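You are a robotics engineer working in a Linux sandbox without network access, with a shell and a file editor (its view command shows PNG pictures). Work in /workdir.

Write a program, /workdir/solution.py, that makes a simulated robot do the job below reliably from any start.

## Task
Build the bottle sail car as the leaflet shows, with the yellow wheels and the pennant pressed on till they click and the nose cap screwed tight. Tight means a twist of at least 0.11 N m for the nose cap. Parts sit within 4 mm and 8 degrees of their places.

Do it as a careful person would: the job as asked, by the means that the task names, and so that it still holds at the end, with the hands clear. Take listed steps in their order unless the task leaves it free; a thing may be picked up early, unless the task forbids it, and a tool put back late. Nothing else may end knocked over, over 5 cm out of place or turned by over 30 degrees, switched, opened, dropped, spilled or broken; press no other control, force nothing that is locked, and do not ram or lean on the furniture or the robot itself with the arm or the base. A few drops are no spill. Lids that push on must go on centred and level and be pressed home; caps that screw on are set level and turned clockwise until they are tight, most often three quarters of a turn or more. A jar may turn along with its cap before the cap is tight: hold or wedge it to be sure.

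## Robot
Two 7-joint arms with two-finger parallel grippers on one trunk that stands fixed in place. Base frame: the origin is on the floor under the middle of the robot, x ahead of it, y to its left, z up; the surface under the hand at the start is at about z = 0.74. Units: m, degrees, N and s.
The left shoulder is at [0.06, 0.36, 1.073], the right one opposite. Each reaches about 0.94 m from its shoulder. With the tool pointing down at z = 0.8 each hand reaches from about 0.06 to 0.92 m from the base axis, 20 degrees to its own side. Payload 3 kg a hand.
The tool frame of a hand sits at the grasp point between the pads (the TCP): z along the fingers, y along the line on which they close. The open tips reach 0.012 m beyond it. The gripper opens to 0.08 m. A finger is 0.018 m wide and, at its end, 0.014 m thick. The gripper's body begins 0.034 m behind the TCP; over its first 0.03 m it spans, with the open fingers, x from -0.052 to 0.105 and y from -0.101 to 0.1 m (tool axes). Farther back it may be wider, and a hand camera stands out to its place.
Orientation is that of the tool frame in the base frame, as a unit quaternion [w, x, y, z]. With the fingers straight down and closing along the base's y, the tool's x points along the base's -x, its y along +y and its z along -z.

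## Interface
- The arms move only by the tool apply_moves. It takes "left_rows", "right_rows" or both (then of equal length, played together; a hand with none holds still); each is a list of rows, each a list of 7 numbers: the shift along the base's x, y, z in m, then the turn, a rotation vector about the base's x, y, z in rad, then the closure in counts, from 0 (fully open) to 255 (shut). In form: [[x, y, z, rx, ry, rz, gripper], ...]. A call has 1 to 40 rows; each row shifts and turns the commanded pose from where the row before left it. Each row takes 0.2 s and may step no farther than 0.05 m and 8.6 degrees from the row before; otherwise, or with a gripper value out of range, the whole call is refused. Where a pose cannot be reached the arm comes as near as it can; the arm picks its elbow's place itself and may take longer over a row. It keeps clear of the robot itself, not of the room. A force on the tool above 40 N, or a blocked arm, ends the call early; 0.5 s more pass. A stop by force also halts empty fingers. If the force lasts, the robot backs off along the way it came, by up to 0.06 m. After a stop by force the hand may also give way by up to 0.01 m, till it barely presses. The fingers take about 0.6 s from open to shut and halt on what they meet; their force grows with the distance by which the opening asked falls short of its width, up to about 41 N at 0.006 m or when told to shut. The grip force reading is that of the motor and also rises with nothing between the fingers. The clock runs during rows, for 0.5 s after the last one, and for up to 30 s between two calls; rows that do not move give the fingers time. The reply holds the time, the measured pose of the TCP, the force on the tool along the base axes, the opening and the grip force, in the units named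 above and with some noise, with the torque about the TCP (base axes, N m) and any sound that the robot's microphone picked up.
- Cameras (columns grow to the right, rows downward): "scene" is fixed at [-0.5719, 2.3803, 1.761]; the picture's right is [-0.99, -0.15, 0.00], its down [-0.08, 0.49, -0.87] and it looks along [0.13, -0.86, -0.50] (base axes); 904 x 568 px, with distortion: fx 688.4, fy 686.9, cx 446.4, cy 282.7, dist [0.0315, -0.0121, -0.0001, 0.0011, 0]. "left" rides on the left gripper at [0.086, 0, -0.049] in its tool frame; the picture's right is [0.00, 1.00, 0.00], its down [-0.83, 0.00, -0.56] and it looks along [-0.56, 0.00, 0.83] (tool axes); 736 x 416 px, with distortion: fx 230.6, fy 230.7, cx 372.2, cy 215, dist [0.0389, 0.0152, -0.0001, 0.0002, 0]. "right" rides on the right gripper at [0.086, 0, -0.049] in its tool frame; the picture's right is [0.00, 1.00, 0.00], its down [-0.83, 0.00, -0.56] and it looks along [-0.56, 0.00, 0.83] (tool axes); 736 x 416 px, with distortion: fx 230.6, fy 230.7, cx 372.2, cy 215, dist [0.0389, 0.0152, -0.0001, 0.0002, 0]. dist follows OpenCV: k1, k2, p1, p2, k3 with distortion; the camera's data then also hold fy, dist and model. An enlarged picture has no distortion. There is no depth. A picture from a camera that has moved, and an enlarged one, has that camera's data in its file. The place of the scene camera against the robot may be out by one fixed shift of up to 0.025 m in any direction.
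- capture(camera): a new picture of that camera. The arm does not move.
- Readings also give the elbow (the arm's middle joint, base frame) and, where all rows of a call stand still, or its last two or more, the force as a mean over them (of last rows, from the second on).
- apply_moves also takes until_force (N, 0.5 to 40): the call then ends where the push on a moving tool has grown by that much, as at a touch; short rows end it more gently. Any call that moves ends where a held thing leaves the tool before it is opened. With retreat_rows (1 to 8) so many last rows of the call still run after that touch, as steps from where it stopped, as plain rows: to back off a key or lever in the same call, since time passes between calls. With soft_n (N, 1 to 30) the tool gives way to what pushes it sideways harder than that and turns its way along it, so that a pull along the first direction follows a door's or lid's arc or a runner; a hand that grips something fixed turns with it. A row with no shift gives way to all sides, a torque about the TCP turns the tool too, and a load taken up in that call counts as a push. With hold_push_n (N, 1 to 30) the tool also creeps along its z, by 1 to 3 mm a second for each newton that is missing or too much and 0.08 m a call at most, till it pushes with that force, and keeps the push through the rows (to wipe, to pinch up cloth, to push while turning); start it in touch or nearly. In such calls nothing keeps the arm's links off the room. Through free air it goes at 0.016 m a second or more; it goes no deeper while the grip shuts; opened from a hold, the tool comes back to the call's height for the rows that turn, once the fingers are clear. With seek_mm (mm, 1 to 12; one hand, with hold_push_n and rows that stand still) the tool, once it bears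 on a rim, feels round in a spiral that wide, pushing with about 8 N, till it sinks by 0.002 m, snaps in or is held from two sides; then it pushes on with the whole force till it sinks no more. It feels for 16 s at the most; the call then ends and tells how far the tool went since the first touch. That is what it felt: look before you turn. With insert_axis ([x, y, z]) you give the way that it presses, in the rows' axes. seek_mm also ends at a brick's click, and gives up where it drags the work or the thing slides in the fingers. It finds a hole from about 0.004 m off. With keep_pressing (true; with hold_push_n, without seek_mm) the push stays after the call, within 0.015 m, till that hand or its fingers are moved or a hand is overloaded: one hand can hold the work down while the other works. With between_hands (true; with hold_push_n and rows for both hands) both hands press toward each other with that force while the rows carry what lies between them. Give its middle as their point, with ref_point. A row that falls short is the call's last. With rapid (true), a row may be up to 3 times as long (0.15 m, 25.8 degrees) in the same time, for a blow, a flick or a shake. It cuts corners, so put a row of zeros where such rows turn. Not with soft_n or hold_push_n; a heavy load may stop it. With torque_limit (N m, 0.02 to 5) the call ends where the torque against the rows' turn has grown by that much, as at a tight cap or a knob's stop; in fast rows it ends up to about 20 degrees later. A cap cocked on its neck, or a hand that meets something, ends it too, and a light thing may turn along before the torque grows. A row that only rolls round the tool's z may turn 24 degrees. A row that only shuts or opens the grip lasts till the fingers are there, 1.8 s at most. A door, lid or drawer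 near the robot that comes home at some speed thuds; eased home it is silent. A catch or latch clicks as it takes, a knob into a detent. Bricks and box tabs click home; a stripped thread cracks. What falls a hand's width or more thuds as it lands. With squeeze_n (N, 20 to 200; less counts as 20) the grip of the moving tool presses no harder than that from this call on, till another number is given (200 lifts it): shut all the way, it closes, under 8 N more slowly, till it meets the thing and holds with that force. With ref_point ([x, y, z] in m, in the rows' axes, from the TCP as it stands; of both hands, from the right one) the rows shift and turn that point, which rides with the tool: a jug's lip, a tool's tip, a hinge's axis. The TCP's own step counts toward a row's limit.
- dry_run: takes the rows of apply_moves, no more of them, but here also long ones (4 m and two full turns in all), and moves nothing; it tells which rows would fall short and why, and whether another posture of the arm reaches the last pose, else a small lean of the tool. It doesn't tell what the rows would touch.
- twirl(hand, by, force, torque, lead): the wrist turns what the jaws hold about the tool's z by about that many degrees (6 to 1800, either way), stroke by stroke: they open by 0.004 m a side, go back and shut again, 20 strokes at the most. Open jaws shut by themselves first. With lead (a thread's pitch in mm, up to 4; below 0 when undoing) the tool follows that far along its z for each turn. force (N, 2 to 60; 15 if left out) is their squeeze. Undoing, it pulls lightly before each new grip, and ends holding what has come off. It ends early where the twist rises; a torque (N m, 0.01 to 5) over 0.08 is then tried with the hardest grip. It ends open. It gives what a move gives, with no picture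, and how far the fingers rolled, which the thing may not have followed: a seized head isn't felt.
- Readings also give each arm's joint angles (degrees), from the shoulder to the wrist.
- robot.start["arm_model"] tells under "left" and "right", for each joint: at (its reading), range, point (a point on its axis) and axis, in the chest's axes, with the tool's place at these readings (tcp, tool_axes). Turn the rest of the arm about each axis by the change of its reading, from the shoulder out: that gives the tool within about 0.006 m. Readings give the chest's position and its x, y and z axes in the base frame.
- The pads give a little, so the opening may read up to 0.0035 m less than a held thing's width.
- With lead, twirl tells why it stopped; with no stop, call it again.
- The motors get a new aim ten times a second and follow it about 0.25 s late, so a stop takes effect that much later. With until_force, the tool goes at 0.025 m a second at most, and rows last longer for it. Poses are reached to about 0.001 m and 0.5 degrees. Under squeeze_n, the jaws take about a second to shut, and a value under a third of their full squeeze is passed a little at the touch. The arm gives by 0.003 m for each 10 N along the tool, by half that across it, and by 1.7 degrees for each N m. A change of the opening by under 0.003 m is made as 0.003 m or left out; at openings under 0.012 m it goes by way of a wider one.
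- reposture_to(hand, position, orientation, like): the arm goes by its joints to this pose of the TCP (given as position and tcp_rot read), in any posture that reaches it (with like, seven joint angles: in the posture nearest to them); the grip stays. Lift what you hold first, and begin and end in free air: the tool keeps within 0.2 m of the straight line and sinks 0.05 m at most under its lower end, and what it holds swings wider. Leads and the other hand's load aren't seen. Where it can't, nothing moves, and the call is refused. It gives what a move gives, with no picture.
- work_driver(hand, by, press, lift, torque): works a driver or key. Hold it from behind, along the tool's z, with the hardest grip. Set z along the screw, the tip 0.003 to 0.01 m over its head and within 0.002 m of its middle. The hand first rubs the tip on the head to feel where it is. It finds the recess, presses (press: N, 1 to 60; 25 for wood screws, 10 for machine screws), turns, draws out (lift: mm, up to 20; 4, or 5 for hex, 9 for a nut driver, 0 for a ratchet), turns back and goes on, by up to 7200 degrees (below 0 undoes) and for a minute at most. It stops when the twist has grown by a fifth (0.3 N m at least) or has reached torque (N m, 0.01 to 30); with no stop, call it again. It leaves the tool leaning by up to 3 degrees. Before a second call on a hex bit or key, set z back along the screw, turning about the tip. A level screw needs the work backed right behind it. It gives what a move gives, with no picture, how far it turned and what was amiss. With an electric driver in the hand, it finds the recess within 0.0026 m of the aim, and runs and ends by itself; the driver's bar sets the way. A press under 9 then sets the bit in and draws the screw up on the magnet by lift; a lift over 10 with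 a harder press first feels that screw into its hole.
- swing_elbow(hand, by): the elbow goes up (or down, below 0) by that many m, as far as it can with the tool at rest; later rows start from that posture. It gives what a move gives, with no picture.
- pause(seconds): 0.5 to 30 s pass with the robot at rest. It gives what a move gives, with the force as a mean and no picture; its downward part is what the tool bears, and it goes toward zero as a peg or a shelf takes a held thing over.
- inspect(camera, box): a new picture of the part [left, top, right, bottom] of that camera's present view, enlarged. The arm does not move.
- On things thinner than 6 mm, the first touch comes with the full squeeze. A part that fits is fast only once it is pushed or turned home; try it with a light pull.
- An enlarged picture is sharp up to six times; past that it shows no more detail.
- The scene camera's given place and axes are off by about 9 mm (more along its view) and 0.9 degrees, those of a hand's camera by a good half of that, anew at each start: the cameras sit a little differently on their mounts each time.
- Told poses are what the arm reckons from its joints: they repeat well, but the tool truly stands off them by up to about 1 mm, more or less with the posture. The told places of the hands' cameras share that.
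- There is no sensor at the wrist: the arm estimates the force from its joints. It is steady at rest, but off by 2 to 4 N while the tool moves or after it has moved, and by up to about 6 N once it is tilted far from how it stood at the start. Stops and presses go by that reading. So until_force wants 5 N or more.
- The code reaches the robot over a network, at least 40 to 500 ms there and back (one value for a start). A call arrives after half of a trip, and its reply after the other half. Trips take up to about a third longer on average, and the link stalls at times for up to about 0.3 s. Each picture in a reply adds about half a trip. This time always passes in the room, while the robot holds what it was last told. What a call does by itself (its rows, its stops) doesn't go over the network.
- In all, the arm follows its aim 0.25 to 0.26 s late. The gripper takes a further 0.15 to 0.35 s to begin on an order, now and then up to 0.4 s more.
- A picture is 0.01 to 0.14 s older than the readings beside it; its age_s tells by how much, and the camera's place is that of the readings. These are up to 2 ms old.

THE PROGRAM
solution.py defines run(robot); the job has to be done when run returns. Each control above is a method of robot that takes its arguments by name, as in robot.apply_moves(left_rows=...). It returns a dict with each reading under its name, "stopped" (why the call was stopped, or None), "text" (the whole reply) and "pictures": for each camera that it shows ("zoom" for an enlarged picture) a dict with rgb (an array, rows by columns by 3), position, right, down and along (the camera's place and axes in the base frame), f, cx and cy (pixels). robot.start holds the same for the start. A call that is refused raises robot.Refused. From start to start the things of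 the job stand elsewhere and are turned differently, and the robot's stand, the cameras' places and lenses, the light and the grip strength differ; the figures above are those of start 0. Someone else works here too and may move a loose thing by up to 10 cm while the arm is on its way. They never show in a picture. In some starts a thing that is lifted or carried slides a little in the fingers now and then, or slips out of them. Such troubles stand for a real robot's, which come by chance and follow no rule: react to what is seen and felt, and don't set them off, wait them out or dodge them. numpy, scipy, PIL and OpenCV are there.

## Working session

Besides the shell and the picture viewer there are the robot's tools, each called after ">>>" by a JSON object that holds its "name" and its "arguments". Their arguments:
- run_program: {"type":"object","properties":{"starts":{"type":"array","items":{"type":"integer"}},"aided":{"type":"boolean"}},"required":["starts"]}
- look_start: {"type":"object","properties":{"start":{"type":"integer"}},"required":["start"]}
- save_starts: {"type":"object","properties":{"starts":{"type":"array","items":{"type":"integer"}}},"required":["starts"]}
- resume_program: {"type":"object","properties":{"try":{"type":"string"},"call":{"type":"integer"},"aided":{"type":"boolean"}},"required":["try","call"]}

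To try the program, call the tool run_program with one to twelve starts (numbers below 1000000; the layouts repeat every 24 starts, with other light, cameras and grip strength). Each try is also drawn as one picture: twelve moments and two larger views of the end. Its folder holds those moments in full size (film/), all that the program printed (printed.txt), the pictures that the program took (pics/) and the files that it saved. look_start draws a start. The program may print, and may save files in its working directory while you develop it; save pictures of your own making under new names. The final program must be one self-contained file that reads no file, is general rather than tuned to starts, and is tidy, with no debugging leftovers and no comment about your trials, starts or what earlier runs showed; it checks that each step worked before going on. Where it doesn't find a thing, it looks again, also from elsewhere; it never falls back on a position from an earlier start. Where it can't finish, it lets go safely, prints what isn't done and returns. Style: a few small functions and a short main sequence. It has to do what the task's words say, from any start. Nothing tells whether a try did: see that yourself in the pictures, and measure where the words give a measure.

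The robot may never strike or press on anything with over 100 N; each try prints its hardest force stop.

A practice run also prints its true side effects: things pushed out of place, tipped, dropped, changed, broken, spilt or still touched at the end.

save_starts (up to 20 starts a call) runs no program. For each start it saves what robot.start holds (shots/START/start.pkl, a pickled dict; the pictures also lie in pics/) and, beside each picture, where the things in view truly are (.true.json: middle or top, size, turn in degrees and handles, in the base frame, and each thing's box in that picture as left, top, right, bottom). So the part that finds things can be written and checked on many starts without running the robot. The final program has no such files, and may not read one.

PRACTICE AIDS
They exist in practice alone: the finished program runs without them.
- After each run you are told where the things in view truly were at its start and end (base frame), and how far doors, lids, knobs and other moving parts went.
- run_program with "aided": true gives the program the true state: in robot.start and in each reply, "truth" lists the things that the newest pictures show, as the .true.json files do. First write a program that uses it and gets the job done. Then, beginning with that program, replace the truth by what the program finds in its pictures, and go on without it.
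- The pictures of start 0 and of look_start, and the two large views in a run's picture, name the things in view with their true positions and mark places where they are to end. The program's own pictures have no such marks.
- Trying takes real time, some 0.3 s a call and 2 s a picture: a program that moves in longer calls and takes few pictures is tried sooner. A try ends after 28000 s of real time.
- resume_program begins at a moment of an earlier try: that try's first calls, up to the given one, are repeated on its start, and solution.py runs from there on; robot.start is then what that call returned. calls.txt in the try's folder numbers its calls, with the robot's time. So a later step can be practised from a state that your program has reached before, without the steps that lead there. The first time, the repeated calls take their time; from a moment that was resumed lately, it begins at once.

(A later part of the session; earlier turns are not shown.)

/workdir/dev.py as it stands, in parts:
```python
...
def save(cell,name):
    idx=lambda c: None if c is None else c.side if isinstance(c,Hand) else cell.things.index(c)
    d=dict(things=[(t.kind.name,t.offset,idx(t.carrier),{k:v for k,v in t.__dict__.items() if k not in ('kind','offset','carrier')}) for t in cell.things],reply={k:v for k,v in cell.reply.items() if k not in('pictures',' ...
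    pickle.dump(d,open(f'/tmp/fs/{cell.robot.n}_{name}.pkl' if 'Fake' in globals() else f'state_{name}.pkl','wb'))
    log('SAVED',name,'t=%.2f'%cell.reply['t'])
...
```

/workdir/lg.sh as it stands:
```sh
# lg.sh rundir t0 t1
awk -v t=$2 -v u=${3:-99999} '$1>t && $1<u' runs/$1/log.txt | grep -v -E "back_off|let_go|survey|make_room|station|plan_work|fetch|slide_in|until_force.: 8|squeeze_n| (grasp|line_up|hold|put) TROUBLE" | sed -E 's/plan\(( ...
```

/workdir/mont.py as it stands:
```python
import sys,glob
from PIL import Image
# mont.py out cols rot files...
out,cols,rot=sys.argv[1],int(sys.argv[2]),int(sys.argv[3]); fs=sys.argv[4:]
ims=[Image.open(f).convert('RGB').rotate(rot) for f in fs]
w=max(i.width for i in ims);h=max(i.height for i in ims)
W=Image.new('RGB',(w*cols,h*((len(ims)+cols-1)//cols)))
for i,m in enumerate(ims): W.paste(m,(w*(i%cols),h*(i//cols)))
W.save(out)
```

```bash
cd /workdir && ./lg.sh 035_start163 480 1000 | grep -v "SAVED\|recover\|swing\|SWING\|^ *[0-9.]* [lr] [0-9]" | cut -c1-165 | head -80
```

```text
 507.9 fit#58 fin 0.00/62 d=[-0.8 -0.7 0.1 0.2 0.9 0.5]
 507.9 fit#59 fin 0.00/39 d=[ 0.4 -0.6 -1.2 0.3 -0. 2.5]
 507.9 recognise#60 yellow [ 715. -243. 780.] -> ('fin', [749.0, -227.0, 751.0], [-0.03, -1.0, 0.01], -59, 'vague') 5.1s
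 507.9 study fin
 529.4 recognise#61 yellow [ 742. -228. 751.] -> ('fin', [751.0, -226.0, 750.0], [-0.01, -1.0, 0.01], -59, '') 2.1s
 529.4 nudge fin
 529.4 plan_nudge fin
 529.4 -> plan(right c=0.96 w=None at [ 725. -195. 762.] z[-0. -0. -1.] x[-0.9 -0.5 0. ] -> [ 753. -242. 762.] z[-0. -0. -1.] x[-0.9 -0.5 0. ])
 554.5 fit#62 fin 0.00/48 d=[ 0.3 0.3 -0.4 -0.2 0.3 0. ]
 554.5 fit#63 fin 0.00/38 d=[ 0. -0.2 -1.2 -0.1 0.5 0.9]
 554.5 recognise#64 yellow [ 737. -271. 780.] -> ('fin', [775.0, -256.0, 750.0], [0.0, -1.0, 0.0], -17, 'vague') 2.0s
 554.5 study fin
 573.3 recognise#65 yellow [ 771. -261. 750.] -> ('fin', [775.0, -256.0, 751.0], [-0.0, -1.0, 0.01], -17, '') 1.7s
 573.3 nudge fin
 573.3 plan_nudge fin
 573.3 -> plan(right c=1.04 w=None at [ 771. -222. 762.] z[-0. 0. -1.] x[-1. 0. 0.] -> [ 771. -277. 762.] z[-0. 0. -1.] x[-1. 0. 0.])
 601.4 recognise#66 yellow [ 744. -312. 780.] -> ('fin', [782.0, -300.0, 750.0], [0.0, -1.0, -0.01], -39, '') 1.9s
 601.4 nudge fin
 601.4 plan_nudge fin
 601.4 -> plan(right c=1.74 w=None at [ 776. -339. 762.] z[-0. -0. -1.] x[-0.7 -0.7 0. ] -> [ 776. -284. 762.] z[-0. -0. -1.] x[-0.7 -0.7 0. ])
 629.8 recognise#67 yellow [ 743. -271. 780.] -> ('fin', [780.0, -256.0, 750.0], [-0.0, -1.0, -0.0], -45, '') 1.9s
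 629.8 nudge fin
 629.8 plan_nudge fin
 629.8 -> plan(right c=1.89 w=None at [ 808. -281. 765.] z[ 0.1 -0.4 -0.9] x[ 0.2 -0.9 0.4] -> [ 760. -254. 765.] z[ 0.1 -0.4 -0.9] x[ 0.2 -0.9 0.4])
 659.2 recognise#68 yellow [ 727. -251. 780.] -> ('fin', [765.0, -235.0, 750.0], [0.0, -1.0, -0.0], -49, 'vague') 1.9s
 659.2 study fin
 679.2 recognise#69 yellow [ 758. -237. 750.] -> ('fin', [765.0, -234.0, 751.0], [0.0, -1.0, -0.0], -48, '') 1.9s
 679.2 plan_regrip fin [ ] [ ]
 679.2 -> plan(inf)
 679.2 plan_meeting fin [ ] [ ]
 679.2 -> plan(right w20 [ 741. -244. 762.] z[ 0. -0. -1.])
 679.2 grasp plan(right w20 [ 741. -244. 762.] z[ 0. -0. -1.]) fin
 695.1 fit#70 fin 0.84/205 d=[-0.1 -0.3 0.3 0.4 0.7 0.2]
 702.2 fit#71 fin 0.70/84 d=[ 9.3 6. -7. 6. -11.6 -3.5]
 702.2 plan_regrip fin [] [ ]
 702.2 -> plan(inf)
 702.2 plan_meeting fin [] [ ]
 702.2 -> plan(right w14 [ 741. -244. 804.] z[-0. 0. -1.])
 716.5 fit#72 fin 0.67/78 d=[-0.3 0.2 0.7 0.2 -0. 0.4]
 716.5 lower right
 726.7 TROUBLE no grip on the fin serves
 732.3 GONE fin
 732.3 fit#73 fin 0.00/49 d=[-0.2 -0.2 -0.5 -0.1 -0.1 2.5]
 732.3 fit#74 fin 0.00/55 d=[ 0.1 -0.2 0.2 0.6 -0.1 0.3]
 732.3 recognise#75 yellow [591. 125. 780.] -> ('fin', [620.0, 95.0, 741.0], [-0.01, 1.0, 0.01], 144, '') 2.2s
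 732.3 nudge fin
 732.3 plan_nudge fin
 732.3 -> plan(left c=-3.05 w=None at [590. 104. 753.] z[ 0. -0. -1.] x[ 0.9 -0.5 0. ] -> [638. 76. 753.] z[ 0. -0. -1.] x[ 0.9 -0.5 0. ])
 768.8 fit#76 fin 0.00/62 d=[-0.8 -0.7 0.2 0.2 0.8 -0.2]
 768.8 fit#77 fin 0.00/55 d=[ 0.1 -0.2 0.3 0.8 0.2 0. ]
 768.8 recognise#78 yellow [625. 108. 780.] -> ('fin', [659.0, 71.0, 741.0], [-0.01, 1.0, 0.01], 130, '') 2.2s
 768.8 nudge fin
 768.8 plan_nudge fin
 768.8 -> plan(left c=-3.10 w=None at [638. 97. 753.] z[-0. -0. -1.] x[-0.9 -0.5 0. ] -> [665. 49. 753.] z[-0. -0. -1.] x[-0.9 -0.5 0. ])
 799.5 fit#79 fin 0.00/63 d=[-0.9 -0.8 0.3 0.4 0.4 0.3]
 799.5 fit#80 fin 0.00/56 d=[-0.6 0.8 0.9 0.8 0. 0.7]
 799.5 recognise#81 yellow [651. 73. 780.] -> ('fin', [690.0, 35.0, 741.0], [-0.0, 1.0, -0.0], 109, 'vague') 2.3s
 799.5 study fin
 821.0 recognise#82 yellow [684. 30. 741.] -> ('fin', [689.0, 34.0, 741.0], [-0.0, 1.0, 0.0], 109, '') 1.9s
 821.0 nudge fin
 821.0 plan_nudge fin
 821.0 -> plan(left c=-3.00 w=None at [701. -1. 753.] z[-0. -0. -1.] x[-0.9 -0.5 0. ] -> [674. 46. 753.] z[-0. -0. -1.] x[-0.9 -0.5 0. ])
 850.0 fit#83 fin 0.00/63 d=[-0.8 -0.8 0.2 0.1 1.4 0.1]
 850.0 fit#84 fin 0.00/37 d=[ 0. -0.1 -1.7 1.2 -0.6 -0.5]
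 850.0 recognise#85 yellow [630. 107. 780.] -> ('fin', [667.0, 70.0, 741.0], [-0.0, 1.0, -0.0], 84, '') 2.2s
 850.0 nudge fin
 850.0 plan_nudge fin
 850.0 -> plan(inf)
 850.0 nudge TROUBLE the fin can't be reached
 850.0 TROUBLE the fin can't be reached
 850.0 -> [pose[720. 80. 761.] h-90 [fin]]
 850.0 study fin
 873.9 recognise#86 yellow [660. 68. 741.] -> ('fin', [667.0, 71.0, 741.0], [0.04, 1.0, -0.02], 83, '') 2.1s
 873.9 nudge fin
 873.9 plan_nudge fin
 873.9 -> plan(left c=-2.97 w=None at [693. 51. 753.] z[-0. 0. -1.] x[-0.9 0.5 0. ] -> [645. 79. 753.] z[-0. 0. -1.] x[-0.9 0.5 0. ])
 902.6 fit#87 fin 0.00/54 d=[-0.6 -0.5 -0.1 -0.6 0.3 1.8]
 902.6 fit#88 fin 0.00/38 d=[ 0.7 -0.9 -1.1 0.1 0.1 1.6]
 902.6 recognise#89 yellow [599. 126. 780.] -> ('fin', [631.0, 94.0, 741.0], [-0.01, 1.0, 0.0], 113, 'vague') 2.2s
 902.6 study fin
```

```bash
cd /workdir && R=runs/035_start163; grep "^ *\(69[5-9]\|70[0-2]\)\.[0-9] *[lr] " $R/log.txt | cut -c1-150; R2=runs/035_start171; ./lg.sh 035_start171 600 | grep -A7 "grasp.*fin$" | grep -v "plan_\|->\|SWING\|swing" | cut -c1-150 | head -40; grep "[lr] 1 {'squeeze" $R2/log.txt | tail -n 6 | cut -c1-110; python mont.py /tmp/m.png 3 0 $R/fit070.jpg $R/fit071.jpg $R/fit072.jpg;  python -c "
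from PIL import Image; im=Image.open('/tmp/m.png'); im.thumbnail((1500,1100)); im.save('/tmp/m.png')"
```

```text
 698.9      r 6 {'until_force': 8} [ 741.9 -244.6  761.9] w37.4 F [0.7 0.4 3.9] M [-0.02, 0.13, 0.08] stopped in row 6 (right hand): the force on the 
 700.3      r 1 {'squeeze_n': 200} [ 741.8 -244.6  761.8] w13.5 F [1.  0.1 3.7] M [0.05, 0.18, 0.11]  
1536.8 grasp plan(right w25 [ 768. -245. 762.] z[-0. 0. -1.]) fin
1558.9 fit#150 fin 0.86/147 d=[-0.8 1.9 -0.7 0. -1. -0.1]
1565.7 fit#151 fin 0.33/75 d=[ 4.8 -2.6 -1.9 3.8 10.4 4.6]
1585.0 fit#152 fin 0.00/69 d=[-0.8 -0.6 -1.4 -2.6 -0. 0.6]
--
1939.0 grasp plan(right w20 [ 777. -257. 762.] z[ 0. -0. -1.]) fin
1953.2 fit#183 fin 0.82/190 d=[-0.5 -0.4 0.1 -0.3 -0.6 -0.8]
 438.5      l 1 {'squeeze_n': 20} [764.3 495.  761.7] w24.9 F [ 0. -1.  0.] M [0.15, -0.03, 0.07]  
 505.1      r 1 {'squeeze_n': 200} [ 706.4 -328.9  786.6] w2.2 F [-1.9 -0.2 -0.4] M [0.04, 0.07, -0.08]  
 592.7      r 1 {'squeeze_n': 200} [ 658.6 -130.   761.5] w15.0 F [-0.1 -0.2 -0.3] M [0.09, 0.15, -0.03]  
 628.4      r 1 {'squeeze_n': 200} [780.2 -51.8 774.2] w21.7 F [-1.4 -0.1  2. ] M [0.18, 0.05, -0.13]  
1514.9      l 1 {'squeeze_n': 200} [689.9  30.7 772. ] w55.6 F [ 0.9 -0.5 -0.1] M [0.29, 0.21, 0.16]  
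1563.7      r 1 {'squeeze_n': 200} [ 769.2 -242.2  762. ] w25.8 F [ 1.1 -1.7  0. ] M [0.23, 0.16, -0.07] stopp
```

View /tmp/m.png

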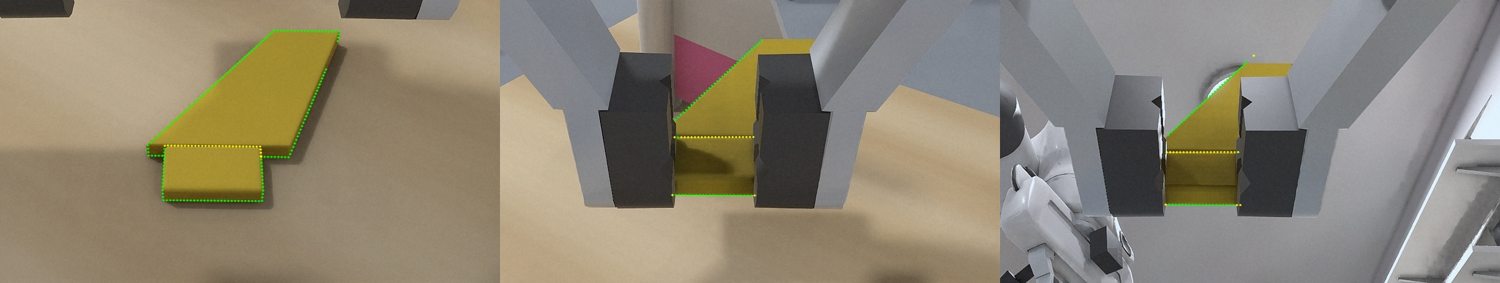

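```bash
cd /workdir && R=runs/035_start214; T=$(grep "pennant can't" $R/log.txt | head -1 | awk '{print int($1)}'); ./lg.sh 035_start214 $((T-45)) 1560 | grep -v "^ *[0-9.]* [lr] [0-9]\|stands\|SAVED\|recover\|swing\|SWING\|study TROUBLE" | cut -c1-140 | awk 'NR<16 || $1>1440' | head -45
```

```text
1320.8 recognise#145 purple [ 760. -181. 780.] -> None 0.8s
1320.8 recognise#146 purple [ 785. -188. 780.] -> None 0.8s
1331.7 fit#147 pennant 0.00/92 d=[ 0.2 0.1 0.4 0.3 0.9 -10.4]
1331.7 fit#148 pennant 0.00/82 d=[ -1.8 0.4 -1.6 0.6 0.1 -15.1]
1331.7 recognise#149 purple [ 782. -155. 780.] -> ('pennant', [818.0, -225.0, 745.0], [-0.19, 0.98, -0.0], 38, 'vague') 8.0s
1331.7 study pennant
1352.3 recognise#150 purple [ 804. -226. 748.] -> None 0.8s
1352.3 TROUBLE the pennant can't be made out
1377.4 recognise#151 purple [ 767. -184. 780.] -> None 0.8s
1387.4 fit#152 pennant 0.00/100 d=[-0.2 -0. 0.5 0.4 -0.6 0.6]
1387.4 fit#153 pennant 0.00/90 d=[-1.3 0.3 1. 0.3 -0.9 -7.5]
1387.4 recognise#154 purple [ 785. -156. 780.] -> ('pennant', [819.0, -225.0, 745.0], [-0.2, 0.98, -0.01], 38, 'vague') 7.7s
1387.4 study pennant
1408.0 recognise#155 purple [ 804. -227. 748.] -> None 0.8s
1408.0 TROUBLE the pennant can't be made out
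1444.3 fit#158 pennant 0.00/90 d=[-0.3 -0.1 0.9 0.4 -0.3 18.8]
1444.3 fit#159 pennant 0.00/105 d=[-0.6 0.3 1. 0.1 -0.4 -0.3]
1444.3 recognise#160 purple [ 784. -156. 780.] -> ('pennant', [819.0, -225.0, 745.0], [-0.19, 0.98, -0.0], 38, 'vague') 7.5s
1444.3 study pennant
1464.9 recognise#161 purple [ 804. -227. 748.] -> None 0.8s
1464.9 TROUBLE the pennant can't be made out
1492.9 recognise#162 purple [ 768. -184. 780.] -> None 0.8s
1502.9 fit#163 pennant 0.00/92 d=[ -0.2 -0. 0.3 0.3 0.8 -13.8]
1502.9 fit#164 pennant 0.00/86 d=[ -1.1 0.2 -1.3 1. -0.3 -26.4]
1502.9 recognise#165 purple [ 783. -155. 780.] -> ('pennant', [818.0, -224.0, 746.0], [-0.18, 0.98, -0.02], 39, 'vague') 7.5s
1502.9 study pennant
1522.9 recognise#166 purple [ 804. -225. 748.] -> None 0.9s
1522.9 TROUBLE the pennant can't be made out
1548.2 recognise#167 purple [ 768. -184. 780.] -> None 0.8s
1558.1 fit#168 pennant 0.00/90 d=[-0.2 -0.1 1.2 0.4 -0.4 18.2]
1558.1 fit#169 pennant 0.00/97 d=[ -1.2 0.3 1. 0.8 -0.8 -15.1]
1558.1 recognise#170 purple [ 784. -157. 780.] -> ('pennant', [819.0, -225.0, 745.0], [-0.18, 0.98, -0.02], 38, 'vague') 7.1s
1558.1 -> [pose[680. -20. 761.] h-105 []]
1558.1 study chassis
```

```bash
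cd /workdir; ls; wc -l src/*.py; ls runs 2>/dev/null | tail -5
```

```text
at.sh
at_fit.py
dbg.py
dev.py
devlib.py
e10.py
e11.py
e12.py
e13.py
e14.py
e15.py
e16.py
e17.py
e18.py
e19.py
e4.py
e5.py
e6.py
e7.py
e8.py
e9.py
ed.py
exp_drop.py
fake.py
fakeall.sh
lg.sh
lib.py
log.txt
meas.py
mk.py
mke.sh
mont.py
old
pics
rec.py
replay.py
runs
shots
solution.py
src
start0
sv.py
t1.py
t10.py
t11.py
t2.py
t3.py
t4.py
t5.py
t6.py
t7.py
t8.py
t9.py
tpost.py
tr.py
trec.py
truths.py
tw.py
   149 src/a_geometry.py
   165 src/b_parts.py
   234 src/c_vision.py
   262 src/d_arms.py
   529 src/e_planning.py
    89 src/f_measuring.py
   262 src/g_finding.py
   217 src/h_handling.py
   297 src/i_assembly.py
    97 src/j_main.py
  2301 total
034_start191
035_start163
035_start171
035_start206
035_start214
```

```bash
cd /workdir; cat src/j_main.py; cat src/g_finding.py
```

```text
# ---------------------------------------------------------------- the job

PATIENCE = 1500  # for how many seconds a step is tried again


def set_aside(hand):
    """Sets the part in a hand down, to be taken another way. It is kept only if there is no proper way to do so."""
    cell, thing = hand.cell, hand.held
    thing.shunned.append(grips_on(thing)[-1].tool)
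    try:
        measure([hand], [thing])
        if (plan := plan_rest(cell, thing, [Holding(hand)], thing.middle[:2])).hand:
            put(plan, thing)
    except Trouble as trouble:
        print(trouble)
        if hand.held:
            lower(hand)


def recover(cell):
    """Backs both hands out of whatever was under way."""
    for hand in cell.hands:
        if hand.held and hand.width < 1.5:
            cell.lose(hand.held)
        if hand.held and hand.way_back is not None:
            hand.go(hand.way_back, 3, 2)
            hand.way_back = None
    for hand in sorted(cell.hands, key=lambda hand: hand.held is cell.car):
        if hand.held is cell.car:
            lower(hand)
        elif hand.gripping and not hand.held:
            let_go(hand)
    for hand in cell.hands:
        if hand.held:
            set_aside(hand)


def check_axles(cell):
    """Looks whether the axles that have no yellow wheel yet are still in the car, if there is a doubt about it."""
    for name in AXLES:
        axle = cell.built.get(name)
        if axle and axle.vague and cell.group(axle) == [axle]:
            axle.vague = False
            if not still_there(cell, axle):
                cell.lose(cell.built.pop(name))
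    if cell.lost:
        survey(cell)


def fill(cell, last):
    """Fills the seats that are empty, in their order, up to a given one."""
    while last not in cell.built:
        survey(cell)
        check_axles(cell)
        name = next(name for name in SEATS if name not in cell.built)
        {AXLE: fit_axles, WHEEL: fit_wheel, CAP: fit_cap}.get(SEATS[name].kind, fit_from_above)(cell, name)


def persist(cell, step, *arguments):
    """Does a step, and after trouble backs off and does it again. Tells whether it worked in the end."""
    deadline, cell.alarms = cell.reply["t"] + PATIENCE, 0
    for attempt in range(10):
        if cell.reply["t"] > deadline:
            break
        try:
            if attempt:
                recover(cell)
            step(cell, *arguments)
            return True
        except Trouble as trouble:
            print(f"{trouble}; backing off")
            if isinstance(trouble, NoRoom) or attempt % 4 == 3:
                cell.shunned.append(stand_of(cell.car))
    return False


def stand_clear(cell):
    """Leaves the hands empty, open and away from the car."""
    for hand in cell.hands:
        if hand.held:
            lower(hand)
    for hand in cell.hands:
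        park(hand)


def run(robot):
    cell = Cell(robot)
    steps = [(get_bearings, KIT[:3], (400, 380, 360, 340), (55, 70)),
             (get_bearings, KIT, (320, 300, 280, 170, 150), (30, 45, 65)),
             *((fill, name) for name in SEATS),
             (check_over,)]
    checked = all(persist(cell, *step) for step in steps)
    persist(cell, stand_clear)
    missing = [name for name in SEATS if name not in cell.built] + ["the last check"] * (not checked)
    print("Not done: " + ", ".join(missing) if missing else "The sail car is built.")


# ---------------------------------------------------------------- finding

def lattice(xs, ys, z):
    return np.stack(np.broadcast_arrays(*np.meshgrid(xs, ys, indexing="ij"), z), axis=-1)


def balance(hand):
    """Sets a camera's gains so that the table's top has its own tint and a middling brightness."""
    view = hand.view()
    rgb = view.sample(view.rgb, lattice(range(600, 1000, 8), hand.eye[1] + np.arange(-300, 300, 8), TABLE))
    rgb = rgb[np.ptp(rgb, axis=-1) < 0.3 * rgb.max(axis=-1)]
    hand.gains = hand.gains * TABLE_TINT / np.median(rgb, axis=0)


def find_table(cell, views):
    """Finds the table's near edge and its ends by the strip of wood along that edge."""
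    ys, best = np.arange(-1100, 1100, 10.0), 0
    for yaw in np.arange(-8, 8.1, 0.5):
        grid = moved(turn(z=yaw), lattice(np.arange(380, 720, 2.0), ys, TABLE - 6))
        rgb = np.array([view.sample(view.rgb, grid) for view in views])
        warmth = (rgb[..., 0] - rgb[..., 2]) / (rgb.sum(axis=-1) + 0.05)
        strip = (warmth - np.maximum(np.roll(warmth, 7, axis=1), np.roll(warmth, -7, axis=1))).max(axis=0)
        strip = np.max([np.roll(strip, k, axis=0) for k in range(-2, 3)], axis=0).clip(0, 0.05)
        row = strip.sum(axis=1).argmax()
        if strip[row].sum() > best:
            best, run = strip[row].sum(), np.cumsum(strip[row] - 0.012)
            last = (run - np.minimum.accumulate(run)).argmax()
            first = run[:last + 1].argmin()
            cell.table = turn(z=yaw) @ shift(380 + 2 * row, (ys[first] + ys[last]) / 2)
            cell.table_half = (ys[last] - ys[first]) / 2


def find_leaflet(cell, views):
    """Finds the leaflet: a slanting sheet that is brighter than the table round its foot."""
    rim = [(0, y, 0) for y in range(-200, 201, 20)] + [(z / 2, y, z) for z in range(20, 120, 20) for y in (-212, 212)]
    inward = np.array([(5, 0, 10) if z == 0 else (0, -np.sign(y) * 10, 0) for _, y, z in rim])
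    seen = [evidence(cell, view, "paper", 1) for view in views]
    places, best = lattice(range(650, 1250, 8), range(-400, 400, 8), TABLE).reshape(-1, 1, 3), (0, None)
    for yaw in range(-39, 40, 3):
        inner, outer = (places + moved(turn(z=yaw), rim + side * inward) for side in (0.7, -1.5))
        scores = sum((view.sample(image, inner).clip(0) * view.sample(-image, outer).clip(0)).mean(axis=1)
                     for view, image in zip(views, seen))
        if scores.max() > best[0]:
            best = scores.max(), shift(*places[scores.argmax(), 0]) @ turn(z=yaw)
    if best[0] > 0.04:
        cell.things.append(Thing(LEAFLET, best[1]))


def evidence(cell, view, colour, shrink):
    """How pixels speak for (up to 0.5) or against a colour; 0 where hands or known things account for them."""
    known = [body for thing in cell.things for body in thing.bodies() if body[0].colour in (colour, "paper")]
    covered = cv2.dilate(view.paint(view.blockers + known, shrink), np.ones((3, 3)), iterations=1 + (shrink == 1))
    return (cv2.resize(view.mask(colour), covered.shape[::-1], interpolation=cv2.INTER_AREA) - 0.5) * (1 - covered)


def patches(cell, views, colour):
    """The places on the table where a colour shows, the largest first, each with the hand that saw it."""
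    found = []
    for hand, view in zip(cell.hands, views):
        shown = (evidence(cell, view, colour, 1) > 0).astype(np.uint8)
        _, _, stats, middles = cv2.connectedComponentsWithStats(shown)
        for size, middle in zip(stats[1:, cv2.CC_STAT_AREA], middles[1:]):
            place = view.at_height(middle, TABLE + 40)
            if size > 3 and min(cell.inset(place)) > -20 and place[0] < 1100:
                found.append((size * view.scale(place) ** 0.5 * hand.sees(place), hand, place))
    return [each[1:] for each in sorted(found, key=lambda each: -each[0])]


def guesses(cell, thing, up, view, place):
    """The two likeliest poses in which a thing, resting so, would account for the colour seen round a place."""
    kind, shrink, found = thing.kind, 4, []
    pad = int(min(0.4 * kind.radius + 8, 45) * view.scale(place) / shrink) + 1
    seen, pixel = np.pad(evidence(cell, view, kind.colour, shrink), pad), view.pixels(place)
    rest = settled(cell, thing, swung(np.eye(4), up, Z))
    height, margin = moved(rest, kind.spot)[2] - cell.floor(moved(rest, kind.middle)), 25 * (up is kind.stand)

    def stood(yaw, pixel):
        spot = view.at_height(pixel, cell.floor(view.at_height(pixel, TABLE + 4 + height), margin) + height)
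        return shift(*spot) @ turn(z=yaw) @ shift(*-moved(rest, kind.spot)) @ rest

    for yaw in range(0, 1 if kind.spins and abs(up[2]) == 1 else 180 if kind is BOARD else 360, 15):
        thing.pose = stood(yaw, pixel)
        shape = view.paint([body for each in cell.group(thing) for body in each.bodies()], shrink, kind.colour)
        _, overlap, _, corner = cv2.minMaxLoc(cv2.matchTemplate(seen, shape, cv2.TM_CCORR))
        thing.pose = stood(yaw, pixel + shrink * (np.array(corner) - pad))
        if overlap > 1 and min(cell.inset(thing.middle)) > 20 and (up is not kind.stand or holder_of(cell, thing)):
            found.append((overlap * Match(view, thing, 3, thing.bodies()).support() ** 2, thing.pose))
    return sorted(found, key=lambda each: -each[0])[:2]


def holder_of(cell, thing):
    """The holder, in a list, if the thing is posed as it would stand in one."""
    kind = thing.kind
    if kind.holder and cell.floor(thing.middle, 25) > TABLE and angle_between(thing.pose[2, :3], kind.stand) < 8:
        return [Thing(kind.holder, swung(thing.pose, kind.stand, Z))]
    return []


def ways_to_lie(kind, leaning):
    """The directions of a part that may point up, with their odds: on a level floor, or else leaning on something."""
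    ups = kind.stops + kind.falls
    if not leaning:
        return [(up, 0.8 if rank else 1) for rank, up in enumerate([kind.stand] * bool(kind.holder) + ups)]
    tilted = np.array([unit(turn(*25 * axis)[:3, :3] @ up) for up in ups for axis in (X, -X, Y, -Y, Z, -Z)
                       if abs(unit(up) @ axis) < 0.9])
    if kind.spins:
        tilted = np.c_[-np.hypot(*tilted[:, :2].T), 0 * tilted[:, 1], tilted[:, 2]]
    return [(up, 0.75) for up in np.unique(tilted.round(1), axis=0)]


def tell_ends(cell, cap, views):
    """Turns the cap's model so that its dark hollow is at the right end. Tells whether the views showed that."""
    facing = [unit(place_of(view.camera) - cap.middle) @ cap.pose[:3, 2] for view in views]
    best, flip = np.abs(facing).argmax(), shift(*2 * CAP.middle) @ turn(x=180)
    if abs(facing[best]) < 0.35:
        return False
    hollow = Thing(CAP, cap.pose @ flip if facing[best] > 0 else cap.pose)
    fit({hollow: doubt(hollow)[:2]}, views, cell.things, (2,), (), TRUED)
    if (Match(views[best], hollow, 1, hollow.bodies()).hits("dark").mean() > 0.45) == (facing[best] > 0):
        cap.pose = cap.pose @ flip
        fit({cap: doubt(cap)[:2]}, views, cell.things, (2,), (), TRUED)
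    return True


def recognise(cell, things, place, views, helper=None):
    """If one of the things shows at a place, gives it its pose and returns it. A helper hand may add its view."""
    fitted, loose, play = [], [], np.max([hand.play for hand in cell.hands], axis=0)
    for leaning in (False, True):
        for thing in {thing.kind: thing for thing in things}.values():
            found = [(merit * odds ** 5, odds, pose) for up, odds in ways_to_lie(thing.kind, leaning)
                     for merit, pose in guesses(cell, thing, up, views[0], place)]
            for _, odds, thing.pose in sorted(found, key=lambda each: -each[0])[:6 if leaning else 4]:
                holder = holder_of(cell, thing)
                if helper and not fitted and helper.sees(thing.middle):
                    loose = [helper.view(thing.middle, 1.4 * thing.kind.radius + 35)]
                size = FLAT if thing.kind is BOARD else LEANING if leaning else RESTING
                support, hits = fit({thing: (shift(*thing.middle), size)}, views + loose, cell.things + holder, (3, 10),
                                    loose, play, LEANING if size is RESTING and not holder else None)
                fitted.append((support * odds, share_of(hits[0]), thing, thing.pose))
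        if not fitted:
            return None
        _, share, thing, thing.pose = max(fitted, key=lambda each: each[0])
        if share > 0.7 or thing.kind is BOARD or holder_of(cell, thing):
            break
    level = min(angle_between(up, thing.pose[2, :3]) for up in thing.kind.stops + thing.kind.falls) < 4
    thing.vague = not holder_of(cell, thing) and (share < 0.75 or not level and not thing.kind.spins or leaning)
    thing.vague |= thing.kind is CAP and not tell_ends(cell, thing, views)
    new = all(np.linalg.norm(other.middle - thing.middle) > 30 for other in cell.all(thing.kind))
    return thing if new and shows(views[0], thing, cell.things + holder_of(cell, thing)) else None


def lodges(cell, part):
    """Tells whether a part that was lost near its seat is stuck somewhere on the way in. If so, it rides there."""
    seat, car = cell.next_seat, cell.car
    if not (seat and part.kind is seat.kind and car in cell.things and len(cell.group(car)) == len(cell.built)
            and np.linalg.norm(part.middle - car.middle) < 300):
        return False
    home, way, base = cell.seat_pose(seat), way_out(cell, seat), cell.built[seat.base]
    poses = [shift(*out * way) @ home @ turn(z=spin) for out in np.arange(0, seat.stroke + 1, 3)
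             for spin in range(0, 360 if seat.base == "mast" else 1, 20)]
    for hand in [hand for hand in cell.hands if hand.sees(place_of(home))]:
        view = hand.view(np.vstack([moved(pose, part.kind.envelope.corners) for pose in poses]))
        pose = max(poses, key=lambda pose: Match(view, Thing(part.kind, pose), 3, base.bodies()).support())
        part.ride(base)
        part.pose = pose
        fit({part: (pose, 2 * doubt(part)[2])}, [view], cell.things, (3, 8), (), hand.play)
        if shows(view, part, cell.things, 0.65):
            part.pose = pose
            return True
        part.ride(None)
    return False


def find(cell, colour, views):
    """Looks for the lost things of one colour in both hands' pictures of the table, and takes note of them."""
    for part in [part for part in cell.lost if part.kind.colour == colour]:
        if lodges(cell, part):
            cell.note(part)
    tried = []
    while (things := [thing for thing in cell.lost if thing.kind.colour == colour]) and len(tried) < 7:
        untried = [(hand, place) for hand, place in patches(cell, views, colour)
                   if all(seer is not hand or np.linalg.norm(place - spot) > 15 for seer, spot in tried)]
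        if not untried:
            break
        tried.append(untried[0])
        hand, place = untried[0]
        close = hand.view(place, 1.4 * max(thing.kind.radius for thing in things) + 15)
        if thing := recognise(cell, things, place, [close], hand.other):
            cell.note(thing)
            cell.things += holder_of(cell, thing)


def study(cell, thing):
    """Finds anew how a loose thing lies, from close by and from two sides."""
    before, place, reach, views = thing.pose, moved(thing.pose, thing.kind.spot), 1.2 * thing.kind.radius + 20, []
    for hand in sorted(cell.free_hands, key=lambda hand: np.linalg.norm(hand.eye - place)):
        while len(views) < 2 and take_vantage(hand, place, 150 + reach, elevations=(45, 65), targets=[thing],
                                              avoid=[place_of(view.camera) for view in views]):
            views.append(hand.view(place, reach))
    cell.lose(thing)
    views.sort(key=lambda view: -evidence(cell, view, thing.kind.colour, 4).clip(0).sum())
    if not (views and recognise(cell, [thing], place, views)):
        thing.pose = before
        if not any(shows(view, thing, cell.things) for view in views):
            raise Trouble(f"the {thing.kind.name} can't be made out")
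    cell.note(thing)
    thing.vague = False


def still_there(cell, thing):
    """Checks on a thing from afar, and follows it if it has shifted a little."""
    before = thing.pose
    for hand in sorted(cell.hands, key=lambda hand: np.linalg.norm(hand.eye - thing.middle)):
        if hand.sees(thing.middle):
            view = hand.view(thing.corners)
            fit({thing: doubt(thing)[:2]}, [view], cell.things, (3, 8), (), hand.play)
            found = shows(view, thing, cell.things)
            if not found or max(misfit(thing, before)) < 4:
                thing.pose = before
            if found:
                return True
    return False


def survey(cell, kit=KIT):
    """Checks on the loose things and looks for lost ones, from one lookout after another."""
    for lookout in LOOKOUTS:
        for hand in cell.hands:
            park(hand, lookout)
        for thing in [thing for thing in cell.things if thing.kind in kit[2:] and thing.carrier not in cell.hands]:
            loose = thing is cell.car or thing not in cell.built.values()
            if lookout is LOOKOUTS[0] and loose and not still_there(cell, thing):
                cell.lose(thing)
        colours = [kind.colour for kind in kit if any(thing.kind is kind for thing in cell.lost)]
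        views = [hand.view() for hand in cell.hands if colours]
        for colour in dict.fromkeys(colours):
            find(cell, colour, views)
        if not any(thing.kind in kit for thing in cell.lost):
            return
    raise Trouble("out of sight: " + ", ".join(thing.kind.name for thing in cell.lost if thing.kind in kit))


def look_round(cell):
    """Finds the table and the leaflet afresh, and forgets where everything else was."""
    for hand in cell.hands:
        park(hand, LOOKOUTS[1])
        balance(hand)
    for thing in [thing for thing in cell.things if thing.kind in KIT]:
        cell.lose(thing)
    cell.things, views = [], [hand.view() for hand in cell.hands]
    find_table(cell, views)
    find_leaflet(cell, views)


def get_bearings(cell, kit, distances, elevations):
    """Finds the things of a kit, and then calibrates the cameras from some distances and elevations."""
    look_round(cell)
    survey(cell, kit)
    for hand in cell.hands:
        calibrate(hand, distances, elevations)
```

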